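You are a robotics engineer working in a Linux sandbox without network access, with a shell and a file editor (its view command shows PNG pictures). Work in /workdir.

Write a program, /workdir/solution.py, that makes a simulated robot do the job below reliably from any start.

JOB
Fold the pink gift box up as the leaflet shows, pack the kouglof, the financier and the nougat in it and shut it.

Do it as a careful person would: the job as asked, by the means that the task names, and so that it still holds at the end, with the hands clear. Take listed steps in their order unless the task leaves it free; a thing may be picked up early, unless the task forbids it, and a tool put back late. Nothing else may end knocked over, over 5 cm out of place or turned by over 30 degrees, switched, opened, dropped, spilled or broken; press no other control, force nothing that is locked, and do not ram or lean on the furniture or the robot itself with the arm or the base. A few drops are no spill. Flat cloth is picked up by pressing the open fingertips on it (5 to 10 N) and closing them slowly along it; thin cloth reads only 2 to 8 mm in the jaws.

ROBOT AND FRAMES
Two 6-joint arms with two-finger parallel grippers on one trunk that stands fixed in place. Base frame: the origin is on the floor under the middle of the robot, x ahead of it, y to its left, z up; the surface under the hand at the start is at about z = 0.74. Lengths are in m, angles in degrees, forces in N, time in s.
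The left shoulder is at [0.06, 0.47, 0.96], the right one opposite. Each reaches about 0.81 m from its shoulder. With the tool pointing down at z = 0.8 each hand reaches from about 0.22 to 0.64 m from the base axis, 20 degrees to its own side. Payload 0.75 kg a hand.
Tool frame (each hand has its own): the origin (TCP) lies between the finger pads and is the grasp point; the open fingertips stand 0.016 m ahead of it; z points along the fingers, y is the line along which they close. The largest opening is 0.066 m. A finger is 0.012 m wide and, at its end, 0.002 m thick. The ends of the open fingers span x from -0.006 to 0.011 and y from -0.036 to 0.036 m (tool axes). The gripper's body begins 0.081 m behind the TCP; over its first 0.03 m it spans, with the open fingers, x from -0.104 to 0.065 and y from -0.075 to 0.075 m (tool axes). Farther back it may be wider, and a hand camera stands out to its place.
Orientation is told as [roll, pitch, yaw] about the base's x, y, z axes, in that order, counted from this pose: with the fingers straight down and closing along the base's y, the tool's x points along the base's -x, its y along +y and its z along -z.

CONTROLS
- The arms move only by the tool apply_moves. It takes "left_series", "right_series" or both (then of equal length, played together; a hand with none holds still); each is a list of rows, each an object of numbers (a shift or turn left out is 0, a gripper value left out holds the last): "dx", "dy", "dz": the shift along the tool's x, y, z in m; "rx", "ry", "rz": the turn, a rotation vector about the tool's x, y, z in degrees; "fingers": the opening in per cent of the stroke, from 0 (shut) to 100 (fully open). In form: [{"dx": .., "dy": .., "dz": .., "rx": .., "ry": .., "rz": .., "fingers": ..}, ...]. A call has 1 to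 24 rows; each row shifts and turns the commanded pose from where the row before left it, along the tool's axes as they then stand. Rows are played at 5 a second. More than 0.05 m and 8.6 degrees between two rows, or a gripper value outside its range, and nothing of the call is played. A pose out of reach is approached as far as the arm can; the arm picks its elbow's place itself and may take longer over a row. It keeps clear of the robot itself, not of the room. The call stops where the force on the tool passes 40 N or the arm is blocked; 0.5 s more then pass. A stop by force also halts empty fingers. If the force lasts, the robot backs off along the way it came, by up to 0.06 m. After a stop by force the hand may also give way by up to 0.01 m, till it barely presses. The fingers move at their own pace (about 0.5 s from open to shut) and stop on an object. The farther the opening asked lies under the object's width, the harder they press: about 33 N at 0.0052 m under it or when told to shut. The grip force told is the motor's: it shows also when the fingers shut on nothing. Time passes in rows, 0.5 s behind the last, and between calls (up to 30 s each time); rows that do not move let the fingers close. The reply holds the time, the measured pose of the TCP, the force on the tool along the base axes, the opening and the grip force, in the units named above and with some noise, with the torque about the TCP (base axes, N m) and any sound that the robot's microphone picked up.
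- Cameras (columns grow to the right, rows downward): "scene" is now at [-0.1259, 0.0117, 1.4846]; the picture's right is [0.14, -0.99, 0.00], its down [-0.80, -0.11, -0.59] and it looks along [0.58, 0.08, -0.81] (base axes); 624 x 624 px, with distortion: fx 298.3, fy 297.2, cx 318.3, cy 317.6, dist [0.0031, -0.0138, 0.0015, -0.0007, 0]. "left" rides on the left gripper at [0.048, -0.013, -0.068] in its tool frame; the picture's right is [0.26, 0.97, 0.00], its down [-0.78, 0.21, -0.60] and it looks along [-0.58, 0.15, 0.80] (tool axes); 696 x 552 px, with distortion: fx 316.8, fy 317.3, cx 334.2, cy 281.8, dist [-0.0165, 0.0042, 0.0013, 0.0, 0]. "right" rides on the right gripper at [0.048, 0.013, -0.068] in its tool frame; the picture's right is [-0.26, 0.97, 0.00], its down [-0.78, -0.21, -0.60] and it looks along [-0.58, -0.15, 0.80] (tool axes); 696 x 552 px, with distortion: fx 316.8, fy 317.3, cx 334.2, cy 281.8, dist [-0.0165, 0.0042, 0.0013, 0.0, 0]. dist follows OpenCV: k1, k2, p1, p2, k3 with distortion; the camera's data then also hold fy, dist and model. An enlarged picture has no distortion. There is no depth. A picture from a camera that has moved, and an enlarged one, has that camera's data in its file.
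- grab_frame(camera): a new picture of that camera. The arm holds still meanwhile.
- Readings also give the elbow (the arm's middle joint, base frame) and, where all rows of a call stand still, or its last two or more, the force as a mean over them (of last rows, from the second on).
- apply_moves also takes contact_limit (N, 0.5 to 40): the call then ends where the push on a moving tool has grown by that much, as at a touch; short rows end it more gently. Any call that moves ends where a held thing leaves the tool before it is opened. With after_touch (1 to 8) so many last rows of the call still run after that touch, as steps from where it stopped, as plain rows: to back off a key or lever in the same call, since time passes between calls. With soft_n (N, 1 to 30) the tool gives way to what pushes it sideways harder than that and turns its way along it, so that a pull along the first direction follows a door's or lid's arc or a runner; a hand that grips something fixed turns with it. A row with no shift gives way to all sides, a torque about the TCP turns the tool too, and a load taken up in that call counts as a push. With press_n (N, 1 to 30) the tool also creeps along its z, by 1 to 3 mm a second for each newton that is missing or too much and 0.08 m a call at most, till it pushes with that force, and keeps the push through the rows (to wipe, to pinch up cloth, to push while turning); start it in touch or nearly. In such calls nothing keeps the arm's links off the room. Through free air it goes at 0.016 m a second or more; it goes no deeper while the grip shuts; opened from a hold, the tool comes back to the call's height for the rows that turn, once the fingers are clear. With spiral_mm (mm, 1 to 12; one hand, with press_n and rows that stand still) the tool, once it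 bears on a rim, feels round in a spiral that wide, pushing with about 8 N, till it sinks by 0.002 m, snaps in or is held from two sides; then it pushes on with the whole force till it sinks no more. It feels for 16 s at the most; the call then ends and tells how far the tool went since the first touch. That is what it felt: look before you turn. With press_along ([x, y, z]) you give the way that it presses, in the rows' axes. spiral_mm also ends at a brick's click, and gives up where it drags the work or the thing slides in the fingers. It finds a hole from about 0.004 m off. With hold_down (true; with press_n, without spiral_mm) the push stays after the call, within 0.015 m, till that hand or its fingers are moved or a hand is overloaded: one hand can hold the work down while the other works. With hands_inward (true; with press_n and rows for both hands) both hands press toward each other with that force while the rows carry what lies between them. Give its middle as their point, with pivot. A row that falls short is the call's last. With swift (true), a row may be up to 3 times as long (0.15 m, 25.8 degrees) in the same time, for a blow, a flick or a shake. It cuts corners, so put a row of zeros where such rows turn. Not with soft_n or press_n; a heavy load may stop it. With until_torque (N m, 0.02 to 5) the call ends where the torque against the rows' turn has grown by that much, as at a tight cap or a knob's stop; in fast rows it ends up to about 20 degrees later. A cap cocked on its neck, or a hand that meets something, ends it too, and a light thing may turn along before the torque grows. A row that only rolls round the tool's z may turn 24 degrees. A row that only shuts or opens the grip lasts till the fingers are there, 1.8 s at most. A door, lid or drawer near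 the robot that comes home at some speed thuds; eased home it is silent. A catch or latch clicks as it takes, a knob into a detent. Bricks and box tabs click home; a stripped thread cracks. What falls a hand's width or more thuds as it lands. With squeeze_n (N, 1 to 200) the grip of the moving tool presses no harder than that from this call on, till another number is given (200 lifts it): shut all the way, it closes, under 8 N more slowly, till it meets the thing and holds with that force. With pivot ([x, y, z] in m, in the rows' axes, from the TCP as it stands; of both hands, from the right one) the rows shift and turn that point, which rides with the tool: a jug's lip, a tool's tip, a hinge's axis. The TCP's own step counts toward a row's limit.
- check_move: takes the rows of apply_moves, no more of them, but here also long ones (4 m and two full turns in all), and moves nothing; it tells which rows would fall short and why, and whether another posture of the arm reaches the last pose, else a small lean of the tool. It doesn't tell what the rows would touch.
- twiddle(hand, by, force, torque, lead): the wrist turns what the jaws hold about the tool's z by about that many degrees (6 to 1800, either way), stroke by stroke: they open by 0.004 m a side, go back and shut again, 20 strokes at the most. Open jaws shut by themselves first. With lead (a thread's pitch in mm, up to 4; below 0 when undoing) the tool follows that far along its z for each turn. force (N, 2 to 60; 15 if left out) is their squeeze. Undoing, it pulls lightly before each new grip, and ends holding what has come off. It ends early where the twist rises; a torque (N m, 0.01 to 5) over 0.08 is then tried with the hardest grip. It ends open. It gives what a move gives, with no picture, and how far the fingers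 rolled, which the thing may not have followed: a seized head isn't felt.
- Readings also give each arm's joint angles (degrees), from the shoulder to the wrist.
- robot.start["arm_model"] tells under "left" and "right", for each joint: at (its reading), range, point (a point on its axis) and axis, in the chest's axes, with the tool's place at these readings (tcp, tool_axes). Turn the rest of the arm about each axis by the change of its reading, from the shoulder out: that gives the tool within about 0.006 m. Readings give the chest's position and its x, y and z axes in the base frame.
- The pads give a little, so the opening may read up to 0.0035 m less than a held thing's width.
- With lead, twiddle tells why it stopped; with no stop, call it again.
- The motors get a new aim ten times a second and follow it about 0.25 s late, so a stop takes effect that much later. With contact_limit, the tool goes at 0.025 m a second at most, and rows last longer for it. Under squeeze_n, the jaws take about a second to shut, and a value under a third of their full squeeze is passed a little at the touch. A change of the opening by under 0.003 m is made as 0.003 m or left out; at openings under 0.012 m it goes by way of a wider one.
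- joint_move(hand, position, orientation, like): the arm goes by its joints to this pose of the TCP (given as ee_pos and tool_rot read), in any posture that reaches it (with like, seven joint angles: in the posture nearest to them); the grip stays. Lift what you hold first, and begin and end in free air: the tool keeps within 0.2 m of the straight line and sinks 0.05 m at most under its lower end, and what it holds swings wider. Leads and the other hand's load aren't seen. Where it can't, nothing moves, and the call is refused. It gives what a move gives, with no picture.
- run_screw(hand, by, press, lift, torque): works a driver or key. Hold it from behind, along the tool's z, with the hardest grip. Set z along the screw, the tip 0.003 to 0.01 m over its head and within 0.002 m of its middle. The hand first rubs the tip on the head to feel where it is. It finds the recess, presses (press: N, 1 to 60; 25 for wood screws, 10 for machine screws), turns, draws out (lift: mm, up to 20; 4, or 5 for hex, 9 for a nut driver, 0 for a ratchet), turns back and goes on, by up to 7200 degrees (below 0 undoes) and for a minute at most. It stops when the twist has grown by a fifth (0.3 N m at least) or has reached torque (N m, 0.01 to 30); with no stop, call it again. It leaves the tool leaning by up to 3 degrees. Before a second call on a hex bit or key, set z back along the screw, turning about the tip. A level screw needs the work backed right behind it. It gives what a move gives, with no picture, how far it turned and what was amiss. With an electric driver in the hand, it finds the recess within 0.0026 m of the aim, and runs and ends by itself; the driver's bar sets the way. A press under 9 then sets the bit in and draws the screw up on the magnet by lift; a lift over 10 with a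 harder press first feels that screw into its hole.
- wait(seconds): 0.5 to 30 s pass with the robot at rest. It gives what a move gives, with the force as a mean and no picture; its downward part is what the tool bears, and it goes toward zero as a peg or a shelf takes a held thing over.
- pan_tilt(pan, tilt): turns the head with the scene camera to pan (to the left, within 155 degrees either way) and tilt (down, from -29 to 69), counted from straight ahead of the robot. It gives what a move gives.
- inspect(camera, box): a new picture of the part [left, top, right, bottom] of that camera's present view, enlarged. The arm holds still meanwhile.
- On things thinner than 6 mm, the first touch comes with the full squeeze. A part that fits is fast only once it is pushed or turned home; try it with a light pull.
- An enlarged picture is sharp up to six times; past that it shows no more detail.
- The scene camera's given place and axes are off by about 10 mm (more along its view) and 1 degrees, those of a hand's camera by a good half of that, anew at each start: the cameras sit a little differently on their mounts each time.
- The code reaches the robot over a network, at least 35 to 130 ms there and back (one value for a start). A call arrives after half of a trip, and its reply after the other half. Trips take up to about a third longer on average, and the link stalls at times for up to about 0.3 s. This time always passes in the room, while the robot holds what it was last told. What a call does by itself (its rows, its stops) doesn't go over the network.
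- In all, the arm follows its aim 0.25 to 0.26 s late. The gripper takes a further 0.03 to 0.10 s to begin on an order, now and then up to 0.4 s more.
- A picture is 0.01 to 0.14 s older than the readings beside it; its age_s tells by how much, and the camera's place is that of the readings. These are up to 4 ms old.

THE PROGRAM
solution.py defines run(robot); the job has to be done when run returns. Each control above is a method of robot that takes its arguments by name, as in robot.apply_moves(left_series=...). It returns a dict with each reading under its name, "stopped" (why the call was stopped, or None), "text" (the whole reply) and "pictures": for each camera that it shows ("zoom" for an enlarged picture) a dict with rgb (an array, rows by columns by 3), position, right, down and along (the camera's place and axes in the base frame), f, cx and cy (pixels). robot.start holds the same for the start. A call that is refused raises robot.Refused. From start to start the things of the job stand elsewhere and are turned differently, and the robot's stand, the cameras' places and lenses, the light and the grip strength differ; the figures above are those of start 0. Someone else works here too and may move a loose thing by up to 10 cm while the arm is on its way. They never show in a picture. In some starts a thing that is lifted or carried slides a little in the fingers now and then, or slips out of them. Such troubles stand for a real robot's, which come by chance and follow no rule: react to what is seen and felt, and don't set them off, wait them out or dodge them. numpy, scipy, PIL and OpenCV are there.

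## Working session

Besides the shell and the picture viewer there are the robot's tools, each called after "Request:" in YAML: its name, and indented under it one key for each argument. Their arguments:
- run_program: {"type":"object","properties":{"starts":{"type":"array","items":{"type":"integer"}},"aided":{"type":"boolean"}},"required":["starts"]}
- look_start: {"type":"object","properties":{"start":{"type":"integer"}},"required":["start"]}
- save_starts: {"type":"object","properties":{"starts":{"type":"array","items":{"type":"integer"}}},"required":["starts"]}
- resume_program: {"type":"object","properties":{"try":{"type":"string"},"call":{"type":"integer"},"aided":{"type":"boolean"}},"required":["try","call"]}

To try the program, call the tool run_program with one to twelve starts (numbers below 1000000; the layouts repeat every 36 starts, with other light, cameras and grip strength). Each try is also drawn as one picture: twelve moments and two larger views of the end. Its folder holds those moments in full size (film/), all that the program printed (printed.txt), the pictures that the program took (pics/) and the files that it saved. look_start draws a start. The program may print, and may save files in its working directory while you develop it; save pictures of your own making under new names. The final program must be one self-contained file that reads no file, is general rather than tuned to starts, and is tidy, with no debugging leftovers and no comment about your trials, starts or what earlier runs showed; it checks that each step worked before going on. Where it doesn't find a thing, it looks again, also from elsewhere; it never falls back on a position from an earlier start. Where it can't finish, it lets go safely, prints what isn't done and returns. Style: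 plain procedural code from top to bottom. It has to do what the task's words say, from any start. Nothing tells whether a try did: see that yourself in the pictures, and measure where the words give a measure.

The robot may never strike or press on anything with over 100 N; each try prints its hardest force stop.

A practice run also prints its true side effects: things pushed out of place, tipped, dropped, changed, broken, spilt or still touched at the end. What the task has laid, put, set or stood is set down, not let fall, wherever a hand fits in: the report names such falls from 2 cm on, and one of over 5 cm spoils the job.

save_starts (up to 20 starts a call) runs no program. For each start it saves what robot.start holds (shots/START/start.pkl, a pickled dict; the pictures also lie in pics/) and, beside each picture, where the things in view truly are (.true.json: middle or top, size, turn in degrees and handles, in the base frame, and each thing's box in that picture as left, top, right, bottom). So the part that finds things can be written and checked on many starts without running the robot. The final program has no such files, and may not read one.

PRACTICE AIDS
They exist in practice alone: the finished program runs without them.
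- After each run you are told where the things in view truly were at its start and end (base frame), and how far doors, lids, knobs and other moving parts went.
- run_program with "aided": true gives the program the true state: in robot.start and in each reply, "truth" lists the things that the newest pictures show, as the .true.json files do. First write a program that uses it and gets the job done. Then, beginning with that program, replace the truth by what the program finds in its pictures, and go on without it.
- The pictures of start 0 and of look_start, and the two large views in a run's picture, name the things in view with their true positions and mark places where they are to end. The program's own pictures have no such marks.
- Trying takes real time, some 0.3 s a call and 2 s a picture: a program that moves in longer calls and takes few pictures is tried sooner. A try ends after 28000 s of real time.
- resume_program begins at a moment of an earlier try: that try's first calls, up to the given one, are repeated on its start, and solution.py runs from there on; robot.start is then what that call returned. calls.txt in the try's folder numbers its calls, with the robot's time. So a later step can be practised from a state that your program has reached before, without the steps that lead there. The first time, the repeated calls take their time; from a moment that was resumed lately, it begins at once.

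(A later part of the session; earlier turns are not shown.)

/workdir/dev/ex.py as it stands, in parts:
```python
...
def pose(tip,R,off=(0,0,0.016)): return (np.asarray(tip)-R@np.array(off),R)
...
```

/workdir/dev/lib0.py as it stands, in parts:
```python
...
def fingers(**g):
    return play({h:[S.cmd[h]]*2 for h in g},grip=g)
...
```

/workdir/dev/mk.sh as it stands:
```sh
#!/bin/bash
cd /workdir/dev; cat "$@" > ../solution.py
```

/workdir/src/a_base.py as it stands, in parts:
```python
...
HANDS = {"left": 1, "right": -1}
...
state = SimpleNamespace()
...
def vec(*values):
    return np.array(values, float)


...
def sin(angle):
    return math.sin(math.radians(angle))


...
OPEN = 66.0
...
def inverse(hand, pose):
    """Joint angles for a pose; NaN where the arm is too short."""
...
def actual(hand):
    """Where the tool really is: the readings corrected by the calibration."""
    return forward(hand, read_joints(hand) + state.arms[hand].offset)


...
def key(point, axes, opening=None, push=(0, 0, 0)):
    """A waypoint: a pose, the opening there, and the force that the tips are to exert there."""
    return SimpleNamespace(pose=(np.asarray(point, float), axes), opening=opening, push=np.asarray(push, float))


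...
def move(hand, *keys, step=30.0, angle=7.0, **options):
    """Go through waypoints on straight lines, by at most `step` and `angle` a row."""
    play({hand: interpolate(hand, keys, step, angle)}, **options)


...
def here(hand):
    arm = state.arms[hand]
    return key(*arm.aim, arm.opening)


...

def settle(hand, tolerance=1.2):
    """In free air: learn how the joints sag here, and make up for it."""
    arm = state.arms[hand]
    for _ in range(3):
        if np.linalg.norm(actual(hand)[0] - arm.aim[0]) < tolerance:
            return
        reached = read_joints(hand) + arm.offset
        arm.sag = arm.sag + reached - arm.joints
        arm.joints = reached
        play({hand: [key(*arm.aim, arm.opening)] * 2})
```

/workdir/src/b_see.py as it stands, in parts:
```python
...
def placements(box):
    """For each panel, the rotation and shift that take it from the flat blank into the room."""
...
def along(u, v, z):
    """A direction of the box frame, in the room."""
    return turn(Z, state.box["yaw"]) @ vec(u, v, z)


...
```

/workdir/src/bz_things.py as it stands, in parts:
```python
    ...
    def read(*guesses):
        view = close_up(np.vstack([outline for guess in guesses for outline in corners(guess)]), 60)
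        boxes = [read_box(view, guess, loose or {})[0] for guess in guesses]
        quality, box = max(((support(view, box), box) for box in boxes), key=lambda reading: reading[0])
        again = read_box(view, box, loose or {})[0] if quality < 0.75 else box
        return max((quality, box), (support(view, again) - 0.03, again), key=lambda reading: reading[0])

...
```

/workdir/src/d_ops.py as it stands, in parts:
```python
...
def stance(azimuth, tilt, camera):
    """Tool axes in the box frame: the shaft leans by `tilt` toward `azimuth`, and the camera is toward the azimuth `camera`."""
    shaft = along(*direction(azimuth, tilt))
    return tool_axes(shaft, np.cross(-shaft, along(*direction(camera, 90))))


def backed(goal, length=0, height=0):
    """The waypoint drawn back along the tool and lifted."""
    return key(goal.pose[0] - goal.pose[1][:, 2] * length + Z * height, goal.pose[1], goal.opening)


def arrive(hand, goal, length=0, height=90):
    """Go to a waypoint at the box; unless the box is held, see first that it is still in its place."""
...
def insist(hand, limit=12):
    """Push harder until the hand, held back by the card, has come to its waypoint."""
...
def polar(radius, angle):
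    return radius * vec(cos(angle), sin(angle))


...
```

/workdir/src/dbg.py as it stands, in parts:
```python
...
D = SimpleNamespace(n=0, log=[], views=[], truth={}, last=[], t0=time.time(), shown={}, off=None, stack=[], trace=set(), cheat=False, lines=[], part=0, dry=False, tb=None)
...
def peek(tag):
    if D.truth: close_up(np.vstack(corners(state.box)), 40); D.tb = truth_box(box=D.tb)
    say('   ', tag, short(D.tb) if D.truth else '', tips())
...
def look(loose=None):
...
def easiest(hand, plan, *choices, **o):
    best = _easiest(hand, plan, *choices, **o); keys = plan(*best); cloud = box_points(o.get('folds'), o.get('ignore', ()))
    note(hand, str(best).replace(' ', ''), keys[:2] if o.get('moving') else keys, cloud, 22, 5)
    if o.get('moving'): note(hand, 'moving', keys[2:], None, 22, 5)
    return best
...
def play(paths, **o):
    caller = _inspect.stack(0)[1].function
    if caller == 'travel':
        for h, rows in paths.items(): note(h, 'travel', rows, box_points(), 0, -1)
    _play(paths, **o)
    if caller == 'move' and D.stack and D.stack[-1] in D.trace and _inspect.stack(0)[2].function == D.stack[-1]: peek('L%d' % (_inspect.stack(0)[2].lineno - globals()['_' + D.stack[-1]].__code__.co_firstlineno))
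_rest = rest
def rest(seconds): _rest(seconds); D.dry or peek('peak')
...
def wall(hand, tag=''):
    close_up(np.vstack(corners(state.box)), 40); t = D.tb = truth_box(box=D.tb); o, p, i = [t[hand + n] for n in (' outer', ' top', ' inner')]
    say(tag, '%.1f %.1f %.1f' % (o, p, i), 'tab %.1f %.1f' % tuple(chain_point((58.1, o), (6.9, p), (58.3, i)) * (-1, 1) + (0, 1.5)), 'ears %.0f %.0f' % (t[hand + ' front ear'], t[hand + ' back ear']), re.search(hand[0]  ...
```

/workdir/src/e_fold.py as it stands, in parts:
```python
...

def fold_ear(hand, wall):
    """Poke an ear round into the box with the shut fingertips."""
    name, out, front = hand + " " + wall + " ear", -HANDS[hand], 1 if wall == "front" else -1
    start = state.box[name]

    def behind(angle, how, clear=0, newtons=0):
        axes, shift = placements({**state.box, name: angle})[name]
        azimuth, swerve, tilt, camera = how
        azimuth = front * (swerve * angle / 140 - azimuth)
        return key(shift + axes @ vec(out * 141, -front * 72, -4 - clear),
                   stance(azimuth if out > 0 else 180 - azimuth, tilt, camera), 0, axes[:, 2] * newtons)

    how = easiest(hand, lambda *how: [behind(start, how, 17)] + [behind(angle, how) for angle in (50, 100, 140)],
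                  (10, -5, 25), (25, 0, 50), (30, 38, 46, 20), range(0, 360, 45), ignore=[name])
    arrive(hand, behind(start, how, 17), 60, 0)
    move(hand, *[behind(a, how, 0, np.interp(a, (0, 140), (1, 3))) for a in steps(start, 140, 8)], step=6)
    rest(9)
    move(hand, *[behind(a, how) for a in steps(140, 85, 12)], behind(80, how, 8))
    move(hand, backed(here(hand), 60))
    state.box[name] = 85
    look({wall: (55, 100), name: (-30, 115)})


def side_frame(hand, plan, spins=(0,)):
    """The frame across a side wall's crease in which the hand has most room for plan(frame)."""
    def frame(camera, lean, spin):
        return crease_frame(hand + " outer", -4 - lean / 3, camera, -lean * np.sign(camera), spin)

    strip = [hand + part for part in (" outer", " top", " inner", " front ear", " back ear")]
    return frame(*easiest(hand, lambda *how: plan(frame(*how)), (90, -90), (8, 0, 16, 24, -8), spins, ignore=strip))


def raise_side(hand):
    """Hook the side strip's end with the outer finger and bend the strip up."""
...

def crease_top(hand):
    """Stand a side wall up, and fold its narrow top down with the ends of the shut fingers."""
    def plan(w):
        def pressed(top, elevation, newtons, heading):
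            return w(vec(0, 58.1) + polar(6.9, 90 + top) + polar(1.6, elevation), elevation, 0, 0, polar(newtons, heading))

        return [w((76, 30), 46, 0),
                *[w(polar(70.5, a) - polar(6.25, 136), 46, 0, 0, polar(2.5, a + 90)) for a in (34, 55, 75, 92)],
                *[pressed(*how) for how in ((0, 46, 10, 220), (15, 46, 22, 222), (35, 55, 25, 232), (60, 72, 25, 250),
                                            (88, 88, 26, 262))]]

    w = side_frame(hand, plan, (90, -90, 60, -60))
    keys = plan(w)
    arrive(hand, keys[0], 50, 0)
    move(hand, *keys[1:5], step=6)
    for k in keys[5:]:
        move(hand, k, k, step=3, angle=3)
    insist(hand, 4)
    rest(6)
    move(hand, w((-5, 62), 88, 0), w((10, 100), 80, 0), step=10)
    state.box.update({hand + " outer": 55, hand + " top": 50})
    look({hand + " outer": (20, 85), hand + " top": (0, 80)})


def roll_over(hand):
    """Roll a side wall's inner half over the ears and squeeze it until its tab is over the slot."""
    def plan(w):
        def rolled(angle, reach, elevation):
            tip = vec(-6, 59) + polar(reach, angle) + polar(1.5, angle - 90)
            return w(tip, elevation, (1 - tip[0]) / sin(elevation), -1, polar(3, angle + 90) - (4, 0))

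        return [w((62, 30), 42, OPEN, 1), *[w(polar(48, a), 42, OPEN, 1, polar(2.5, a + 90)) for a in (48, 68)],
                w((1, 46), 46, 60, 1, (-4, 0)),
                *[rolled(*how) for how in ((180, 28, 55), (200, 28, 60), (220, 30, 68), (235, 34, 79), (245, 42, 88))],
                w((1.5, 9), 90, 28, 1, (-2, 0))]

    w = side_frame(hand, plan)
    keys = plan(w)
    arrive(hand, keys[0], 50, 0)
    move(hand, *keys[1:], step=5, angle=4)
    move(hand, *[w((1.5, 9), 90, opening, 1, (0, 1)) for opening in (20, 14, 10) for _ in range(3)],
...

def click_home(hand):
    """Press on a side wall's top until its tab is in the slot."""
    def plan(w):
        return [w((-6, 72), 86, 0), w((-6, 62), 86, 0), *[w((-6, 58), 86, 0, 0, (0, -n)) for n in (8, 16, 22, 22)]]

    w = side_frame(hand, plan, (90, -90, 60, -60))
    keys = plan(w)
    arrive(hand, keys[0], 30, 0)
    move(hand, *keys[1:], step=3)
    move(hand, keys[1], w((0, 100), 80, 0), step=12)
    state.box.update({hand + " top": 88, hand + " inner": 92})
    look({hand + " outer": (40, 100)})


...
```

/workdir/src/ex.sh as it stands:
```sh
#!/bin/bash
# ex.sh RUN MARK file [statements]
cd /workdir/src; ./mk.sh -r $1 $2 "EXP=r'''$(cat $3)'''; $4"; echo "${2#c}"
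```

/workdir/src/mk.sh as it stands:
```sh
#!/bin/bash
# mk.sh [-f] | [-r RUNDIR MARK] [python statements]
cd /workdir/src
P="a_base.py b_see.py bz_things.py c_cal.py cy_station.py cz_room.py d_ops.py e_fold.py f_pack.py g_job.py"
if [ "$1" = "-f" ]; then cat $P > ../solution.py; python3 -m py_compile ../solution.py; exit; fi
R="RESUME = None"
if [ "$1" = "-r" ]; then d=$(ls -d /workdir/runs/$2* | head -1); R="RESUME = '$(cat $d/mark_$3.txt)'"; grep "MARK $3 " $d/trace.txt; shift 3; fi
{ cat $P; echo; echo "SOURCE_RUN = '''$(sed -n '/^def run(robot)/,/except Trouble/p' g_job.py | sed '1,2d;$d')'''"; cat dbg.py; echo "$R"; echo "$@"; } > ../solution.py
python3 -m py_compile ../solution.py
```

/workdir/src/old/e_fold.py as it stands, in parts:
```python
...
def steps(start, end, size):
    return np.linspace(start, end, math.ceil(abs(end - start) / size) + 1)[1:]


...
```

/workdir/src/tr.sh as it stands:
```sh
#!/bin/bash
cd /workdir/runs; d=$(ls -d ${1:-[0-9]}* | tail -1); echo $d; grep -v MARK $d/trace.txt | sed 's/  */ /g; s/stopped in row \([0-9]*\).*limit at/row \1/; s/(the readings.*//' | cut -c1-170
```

View /tmp/o.png

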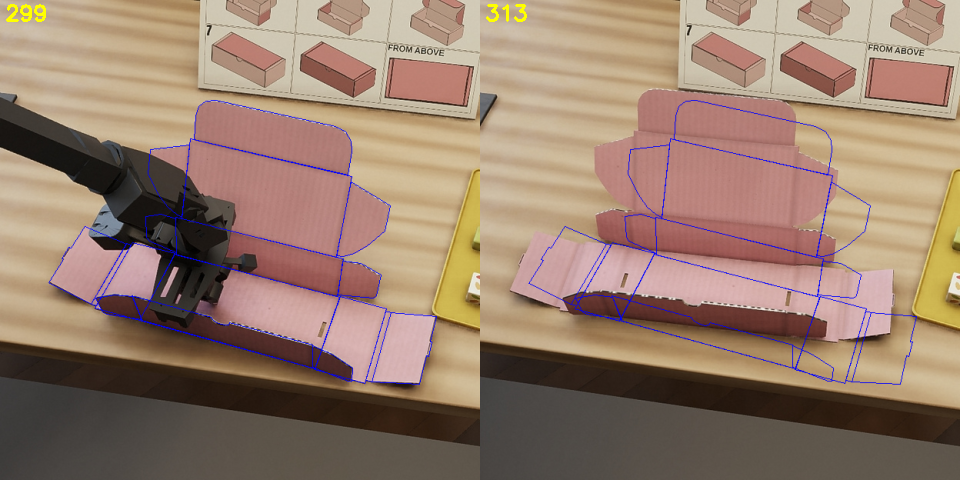

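```bash
cd /workdir/src; python3 - <<'E'
s=open('a_base.py').read()
a=s.index('def settle')
s=s[:a]+'''def settle(hand, tolerance=1.2, bearing=np.zeros(3)):
    """Learn how the joints sag here, and make up for it, except in the direction in which the tips bear on something."""
    arm = state.arms[hand]
    for _ in range(3):
        point, axes = actual(hand)
        point = point - bearing * ((point - arm.aim[0]) @ bearing)
        if np.linalg.norm(point - arm.aim[0]) < tolerance:
            return
        reached = inverse(hand, (point, axes))
        arm.sag = arm.sag + reached - arm.joints
        arm.joints = reached
        play({hand: [key(*arm.aim, arm.opening, arm.push)] * 2})
'''
open('a_base.py','w').write(s)
s=open('e_fold.py').read()
a=s.index('def crease_top'); b=s.index('def click_home')
s=s[:a]+'''def crease_top(hand):
    """Stand a side wall up, and fold its narrow top down with the ends of the shut fingers."""
    outer, top = state.box[hand + " outer"], state.box[hand + " top"]

    def plan(w):
        def behind(angle, newtons):
            return w(polar(np.interp(angle, (outer, 92), (63, 68.5)), angle) - polar(6.25, 136), 46, 0, 0, polar(newtons, angle + 90))

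        def pressed(angle, elevation, newtons, heading):
            return w(vec(-1, 58.1) + polar(6.9, 90 + angle) + polar(1.6, elevation) + polar(1, elevation - 90), elevation, 0, 0,
                     polar(newtons, heading))

        return [behind(outer - 12, 0), *[behind(angle, 3) for angle in np.linspace(outer, 92, 4)],
                *[pressed(max(top, angle), *how) for angle, *how in ((0, 46, 10, 220), (15, 46, 22, 222), (35, 55, 26, 230),
                                                                     (60, 72, 26, 246), (85, 88, 27, 258), (103, 104, 28, 264))]]

    w = side_frame(hand, plan, (90, -90, 60, -60))
    keys = plan(w)
    arrive(hand, keys[0], 50, 0)
    move(hand, *keys[1:5], step=6)
    settle(hand, 1.2, along(1, 0, 0))
    for k in keys[5:]:
        move(hand, k, k, step=3, angle=3)
    insist(hand, 4)
    rest(6)
    move(hand, w((-5, 63), 100, 0), w((10, 100), 84, 0), step=10)
    state.box.update({hand + " outer": 55, hand + " top": 55})
    look({hand + " outer": (20, 85), hand + " top": (0, 80)})


def roll_over(hand):
    """Roll a side wall's inner half over the ears, squeeze it until its tab is over the slot, and drag it down."""
    def plan(w):
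        def rolled(angle, reach, elevation):
            tip = vec(-6, 59) + polar(reach, angle) + polar(1.5, angle - 90)
            return w(tip, elevation, (1 - tip[0]) / sin(elevation), -1, polar(3, angle + 90) - (4, 0))

        return [w((62, 30), 42, OPEN, 1), *[w(polar(48, a), 42, OPEN, 1, polar(2.5, a + 90)) for a in (48, 68)],
                w((1, 46), 46, 60, 1, (-4, 0)),
                *[rolled(*how) for how in ((180, 28, 55), (200, 28, 60), (220, 30, 68), (235, 32, 79), (245, 35, 88))],
                w((1.5, 24), 90, 22, 1, (-2, 0))]

    w = side_frame(hand, plan)
    keys = plan(w)
    arrive(hand, keys[0], 50, 0)
    move(hand, *keys[1:], step=5, angle=4)
    move(hand, *[w((1.5, 24), 90, opening, 1) for opening in (16, 12) for _ in range(2)], *[w((-3.5, 24), 90, 0)] * 4, squeeze_n=16)
    move(hand, *[w((-3.5, 24), 90, 0, 0, (0, -newtons)) for newtons in (8, 16, 22, 26, 26, 26)])
    move(hand, w((-3.5, 24), 90, 0, 0, (0, -8)), w((-3.5, 24), 90, 14), w((-3.5, 24), 90, 26), w((-3.5, 80), 90, 26), squeeze_n=200)
    state.box.update({hand + " outer": 90, hand + " top": 75, hand + " inner": 105})


'''+s[b:]
a=s.index('def fold_ear'); b=s.index('def side_frame')
s=s[:a]+'''def fold_ear(hand, wall):
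    """Poke an ear round into the box with the shut fingertips.

    The hand leans away from the ear, since a push on its upper edge would tilt the wall and jam the ear on the floor.
    """
    name, out, front = hand + " " + wall + " ear", -HANDS[hand], 1 if wall == "front" else -1
    start = state.box[name]

    def behind(angle, how, clear=0, newtons=0):
        axes, shift = placements({**state.box, name: angle})[name]
        azimuth, swerve, tilt, camera = how
        azimuth = front * (swerve * angle / 140 - azimuth)
        return key(shift + axes @ vec(out * 141, -front * 68, -4 - clear),
                   stance(azimuth if out > 0 else 180 - azimuth, tilt, camera), 0, axes[:, 2] * newtons)

    def only_tips_touch(how):
        face = behind(0, how, 0, 1)
        x, y, z = face.push @ face.pose[1]
        return z > 0.31 * abs(x) + 0.2 * abs(y)

    stances = itertools.product((25, 40, 55), (40, 70), (30, 38, 46), range(0, 360, 45))
    how, = easiest(hand, lambda how: [behind(start, how, 17)] + [behind(angle, how) for angle in (50, 100, 140)],
                   list(filter(only_tips_touch, stances)), ignore=[name])
    arrive(hand, behind(start, how, 17), 60, 0)
    move(hand, *[behind(a, how, 0, np.interp(a, (0, 140), (1, 3))) for a in steps(start, 140, 8)], step=6)
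    rest(9)
    move(hand, *[behind(a, how) for a in steps(140, 85, 12)], behind(80, how, 8))
    move(hand, backed(here(hand), 60))
    state.box[name] = 85
    look({wall: (55, 100), name: (-30, 115)})


'''+s[b:]
open('e_fold.py','w').write(s)
s=open('dbg.py').read()
s=s.replace("peek('L%d' % (","(wall(next(iter(paths)), 'L') if D.stack[-1] in ('crease_top', 'roll_over', 'click_home') else 0, D.stack[-1] in ('crease_top', 'roll_over', 'click_home')) [1] or peek('L%d' % (")
open('dbg.py','w').write(s)
E
./mk.sh; F="dict(front=86,back=76,lid=-24,flap=14,**{'right inner':20,'left inner':20,'right front ear':-5,'left front ear':-10,'right back ear':-20,'left back ear':-25})"
(python3 smap.py "fold_ear('right','front');fold_ear('left','front')" "(330,360,390)" "(130,240)" "(-80,-90,-100,-110)" "$F" > /tmp/m1.txt &
python3 smap.py "fold_ear('right','back');fold_ear('left','back')" "(330,360,390)" "(130,240)" "(-80,-90,-100,-110)" "$F" > /tmp/m2.txt; wait); paste /tmp/m1.txt /tmp/m2.txt
echo "crease_top('right'); roll_over('right'); click_home('right'); wall('right')" > /tmp/x1.py; ./ex.sh 071_start8 c413 /tmp/x1.py "D.trace={'crease_top','roll_over','click_home'}"
```

```text
fold_ear('right','front') (-80, -90, -100, -110)	fold_ear('right','back') (-80, -90, -100, -110)
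   330 130 plat-2  !plat-23 !plat-37 !plat-37	   330 130 !q3-208 !q2-9   box-3   box-5  
   330 240 plat2   !plat-21 !plat-37 !plat-37	   330 240 !q3-208 !q3-208 !q3-208 box-3  
   360 130 q513    plat2   !plat-23 !plat-37	   360 130 !q3-208 !q3-208 box-3   box-3  
   360 240 box5    plat3   !plat-24 !plat-37	   360 240 !q3-208 !q3-208 !q3-208 !box-3 
   390 130 q513    q512    plat4   !plat-18	   390 130 !q3-208 !q3-208 !q2-5   box-3  
   390 240 q24     box5    plat2   !plat-22	   390 240 !q3-208 !q3-208 !q3-208 !q2-21 
fold_ear('left','front') (-80, -90, -100, -110)	fold_ear('left','back') (-80, -90, -100, -110)
   330 130 !plat-38 !plat-26 !plat-2 box15  	   330 130 box-3   box0    box4    box-3  
   330 240 !plat-39 !plat-25 plat-2  box15  	   330 240 box0    box4    box4    box4   
   360 130 !plat-26 !plat-1 !box15  box15  	   360 130 box0    box0    box4    !q2-25 
   360 240 !plat-26 !plat-1 box15   box15  	   360 240 box0    box4    box4    box-8  
   390 130 !plat-7 !q511   box12   box15  	   390 130 box0    box4    !q2-9   !q3-208
   390 240 !plat-1 box12   box15   box15  	   390 240 box4    box4    box-3   !q2-20 
413
```

Request:
resume_program:
  try: "071_start8"
  call: 413
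  aided: true

```text
start 8: the program ran to its end; ended at 769 s after 48 calls; force stops 0; side effects: wj parcel is still touched; picture: runs/074_start8/film.png
truly, at the start (base frame, m): pink gift box middle [0.377, 0.146, 0.741], turned -91.0 degrees; kouglof middle [0.586, -0.151, 0.755], turned 110.0 degrees; pink gift box inside top [0.381, 0.146, 0.743], turned -91.0 degrees; financier middle [0.51, -0.178, 0.753], turned 110.0 degrees; nougat middle [0.435, -0.205, 0.754], turned 110.0 degrees; pink gift box front wall middle [0.297, 0.148, 0.741], turned to 0.0 degrees (shut 90.0, open 0.0); pink gift box right front ear middle [0.295, 0.021, 0.741], turned to -0.0 degrees (shut 90.0, open 0.0); pink gift box back wall middle [0.458, 0.145, 0.741], turned to -0.0 degrees (shut 90.0, open 0.0); pink gift box left front ear middle [0.3, 0.275, 0.741], turned to -0.0 degrees (shut 90.0, open 0.0); pink gift box right outer wall middle [0.374, 0.009, 0.741], turned to -0.0 degrees (shut 90.0, open 0.0); pink gift box right inner wall middle [0.373, -0.055, 0.741], turned to 0.0 degrees (shut 90.0, open 0.0); pink gift box left outer wall middle [0.38, 0.284, 0.741], turned to -0.0 degrees (shut 90.0, open 0.0); pink gift box right wall top middle [0.374, -0.023, 0.741], turned to -0.0 degrees (shut 90.0, open 0.0); pink gift box right back ear middle [0.454, 0.018, 0.741], turned to 0.0 degrees (shut 90.0, open 0.0); pink gift box left wall top middle [0.38, 0.316, 0.741], turned to -0.0 degrees (shut 90.0, open 0.0); pink gift box left back ear middle [0.458, 0.272, 0.741], turned to 0.0 degrees (shut 90.0, open 0.0)
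truly, at the end (base frame, m): pink gift box middle [0.322, 0.109, 0.741], turned -80.0 degrees; pink gift box inside top [0.326, 0.11, 0.743], turned -80.0 degrees; financier middle [0.51, -0.178, 0.753], turned 110.0 degrees; nougat middle [0.435, -0.205, 0.754], turned 110.0 degrees; pink gift box right inner wall middle [0.341, -0.008, 0.807], turned to 55.6 degrees (shut 90.0, open 0.0); pink gift box left outer wall middle [0.299, 0.244, 0.742], turned to 0.0 degrees (shut 90.0, open 0.0); pink gift box left front ear middle [0.246, 0.225, 0.769], turned to -0.8 degrees (shut 90.0, open 0.0); pink gift box right wall top middle [0.346, -0.033, 0.791], turned to 44.1 degrees (shut 90.0, open 0.0); pink gift box front wall middle [0.267, 0.1, 0.77], turned to 82.1 degrees (shut 90.0, open 0.0); pink gift box right front ear middle [0.307, -0.002, 0.772], turned to 85.6 degrees (shut 90.0, open 0.0); pink gift box left back ear middle [0.363, 0.244, 0.768], turned to -20.9 degrees (shut 90.0, open 0.0); pink gift box right outer wall middle [0.343, -0.016, 0.765], turned to 52.1 degrees (shut 90.0, open 0.0); pink gift box left wall top middle [0.293, 0.276, 0.742], turned to -0.0 degrees (shut 90.0, open 0.0); pink gift box right lid wing middle [0.427, 0.007, 0.841], turned to -0.2 degrees (shut 90.0, open 0.0); pink gift box back wall middle [0.376, 0.118, 0.77], turned to 82.6 degrees (shut 90.0, open 0.0); pink gift box left inner wall middle [0.288, 0.306, 0.751], turned to 19.9 degrees (shut 90.0, open 0.0)
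truly, parts that move: pink gift box front wall turns from 90 (shut) to 0 (open) degrees: 0 at the start, 0 to 85.3 on the way, 82.1 at the end; pink gift box right front ear turns from 90 (shut) to 0 (open) degrees: -0 at the start, -0 to 148.8 on the way, 85.6 at the end; pink gift box back wall turns from 90 (shut) to 0 (open) degrees: -0 at the start, -0 to 82.8 on the way, 82.6 at the end; pink gift box left front ear turns from 90 (shut) to 0 (open) degrees: -0 at the start, -0.8 to -0 on the way, -0.8 at the end; pink gift box right outer wall turns from 90 (shut) to 0 (open) degrees: -0 at the start, -0 to 94.1 on the way, 52.1 at the end; pink gift box right inner wall turns from 90 (shut) to 0 (open) degrees: 0 at the start, 0 to 92.2 on the way, 55.6 at the end; pink gift box left outer wall turns from 90 (shut) to 0 (open) degrees: -0 at the start, -0 to -0 on the way, 0 at the end; pink gift box right wall top turns from 90 (shut) to 0 (open) degrees: -0 at the start, -0 to 81.7 on the way, 44.1 at the end
]
```

```bash
/workdir/src/tr.sh
```

```text
074_start8
 413 crease_top right
 418 L 90.0 1.4 40.0 tab 38.7 110.2 ears 90 90 r[109 -7 68 e -2 -1 2 F 3 -2 2 g0]
 423 L 91.8 9.6 41.1 tab 49.4 101.8 ears 109 102 r[105 -7 67 e -5 -0 -0 F 8 -3 10 g0]
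 425 L 94.1 15.6 40.9 tab 57.3 94.6 ears 149 128 r[101 -7 67 e -6 -0 -0 F 14 -3 17 g0]
 427 L 94.0 51.0 40.7 tab 67.7 57.6 ears 147 126 r[98 -7 65 e -8 -0 -2 F 10 1 17 g0]
 429 L 93.8 69.0 31.4 tab 67.0 47.2 ears 145 124 r[96 -7 63 e -7 -0 -3 F 7 -0 21 g0]
 431 L 93.6 81.7 9.6 tab 68.6 55.1 ears 141 125 r[96 -7 61 e -5 -0 -2 F 7 -3 23 g0]
 433 L 93.7 76.7 19.9 tab 67.9 50.2 ears 143 125 r[96 -7 61 e -5 0 0 F 9 -7 29 g0]
 435 peak (321 109 -80) front 84 back 82 lid -27 flap 20 lbe -21 li 19 rfe 143 rbe 125 ro 94 rt 77 ri 20 l[-69 -11 4 e -4 -1 0 F -3 -3 28 g0] r[96 -6 61 e -5 0 0 F 9 -6 2
 437 L 53.7 43.4 32.9 tab 3.9 99.8 ears 88 86 r[116 -4 95 e -2 3 -8 F -5 2 -1 g0]
 438 look (321 109 -80) front 81 rfe 88 rbe 86 ro 54 rt 43 ri 33 | q 0.97 rt 37!43
 438 roll_over right
 445 STOP stopped in row 6 (right hand): the held thing left the tool; the commanded pose is now the measured one
 447 L 91.0 78.8 76.5 tab 31.2 7.4 ears 96 96 r[98 -3 32 e -1 4 6 F 9 -4 6 g22]
 449 L 89.3 77.7 91.4 tab 17.7 4.0 ears 90 89 r[102 -2 31 e -3 4 4 F -1 0 1 g14]
 451 L 89.0 77.5 92.2 tab 17.1 4.0 ears 89 89 r[103 -2 29 e -2 4 3 F -5 5 23 g14]
 453 L 56.5 44.4 57.2 tab 23.3 78.5 ears 88 86 r[106 -8 77 e 1 -1 -6 F -0 -2 -2 g26]
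 453 click_home right
 457 L 53.2 44.7 73.6 tab 23.8 63.5 ears 90 88 r[101 -6 62 e -1 1 1 F -2 2 22 g0]
 459 L 52.1 44.1 55.6 tab 16.4 81.8 ears 86 86 r[107 -8 99 e -1 -1 -3 F -4 3 -1 g0]
 460 look (322 109 -80) ri 56 | q 0.90 rt 88!44 ri 92!56
 461 52.1 44.1 55.6 tab 16.4 81.8 ears 86 86 r[107 -9 99 e -1 -1 -3 F -4 3 -1 g0]
```

```bash
cd /workdir; ls; wc -l src/*; cat mk.sh; cat ex.sh; cat tr.sh; ls runs 2>/dev/null | tail -8; ls -d [0-9]* 2>/dev/null | tail
```

```text
__pycache__
dev
pics
runs
shots
solution.py
src
start0
    303 src/a_base.py
    311 src/b_see.py
    123 src/bz_things.py
    114 src/c_cal.py
     36 src/chk.py
     52 src/cy_station.py
    109 src/cz_room.py
    171 src/d_ops.py
     16 src/data.py
     17 src/data2.py
    137 src/dbg.py
     55 src/dry.py
    366 src/e_fold.py
      3 src/ex.sh
    187 src/f_pack.py
    212 src/g_job.py
     22 src/lay.py
      9 src/mk.sh
      4 src/off.py
      0 src/old
     16 src/remark.py
     23 src/smap.py
      2 src/tr.sh
     11 src/v1.py
     13 src/vw.py
   2312 total
071_start13
071_start16
071_start3
071_start5
071_start8
072_start8
073_start8
074_start8wc: src/old: Is a directory
cat: mk.sh: No such file or directory
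cat: ex.sh: No such file or directory
cat: tr.sh: No such file or directory
```

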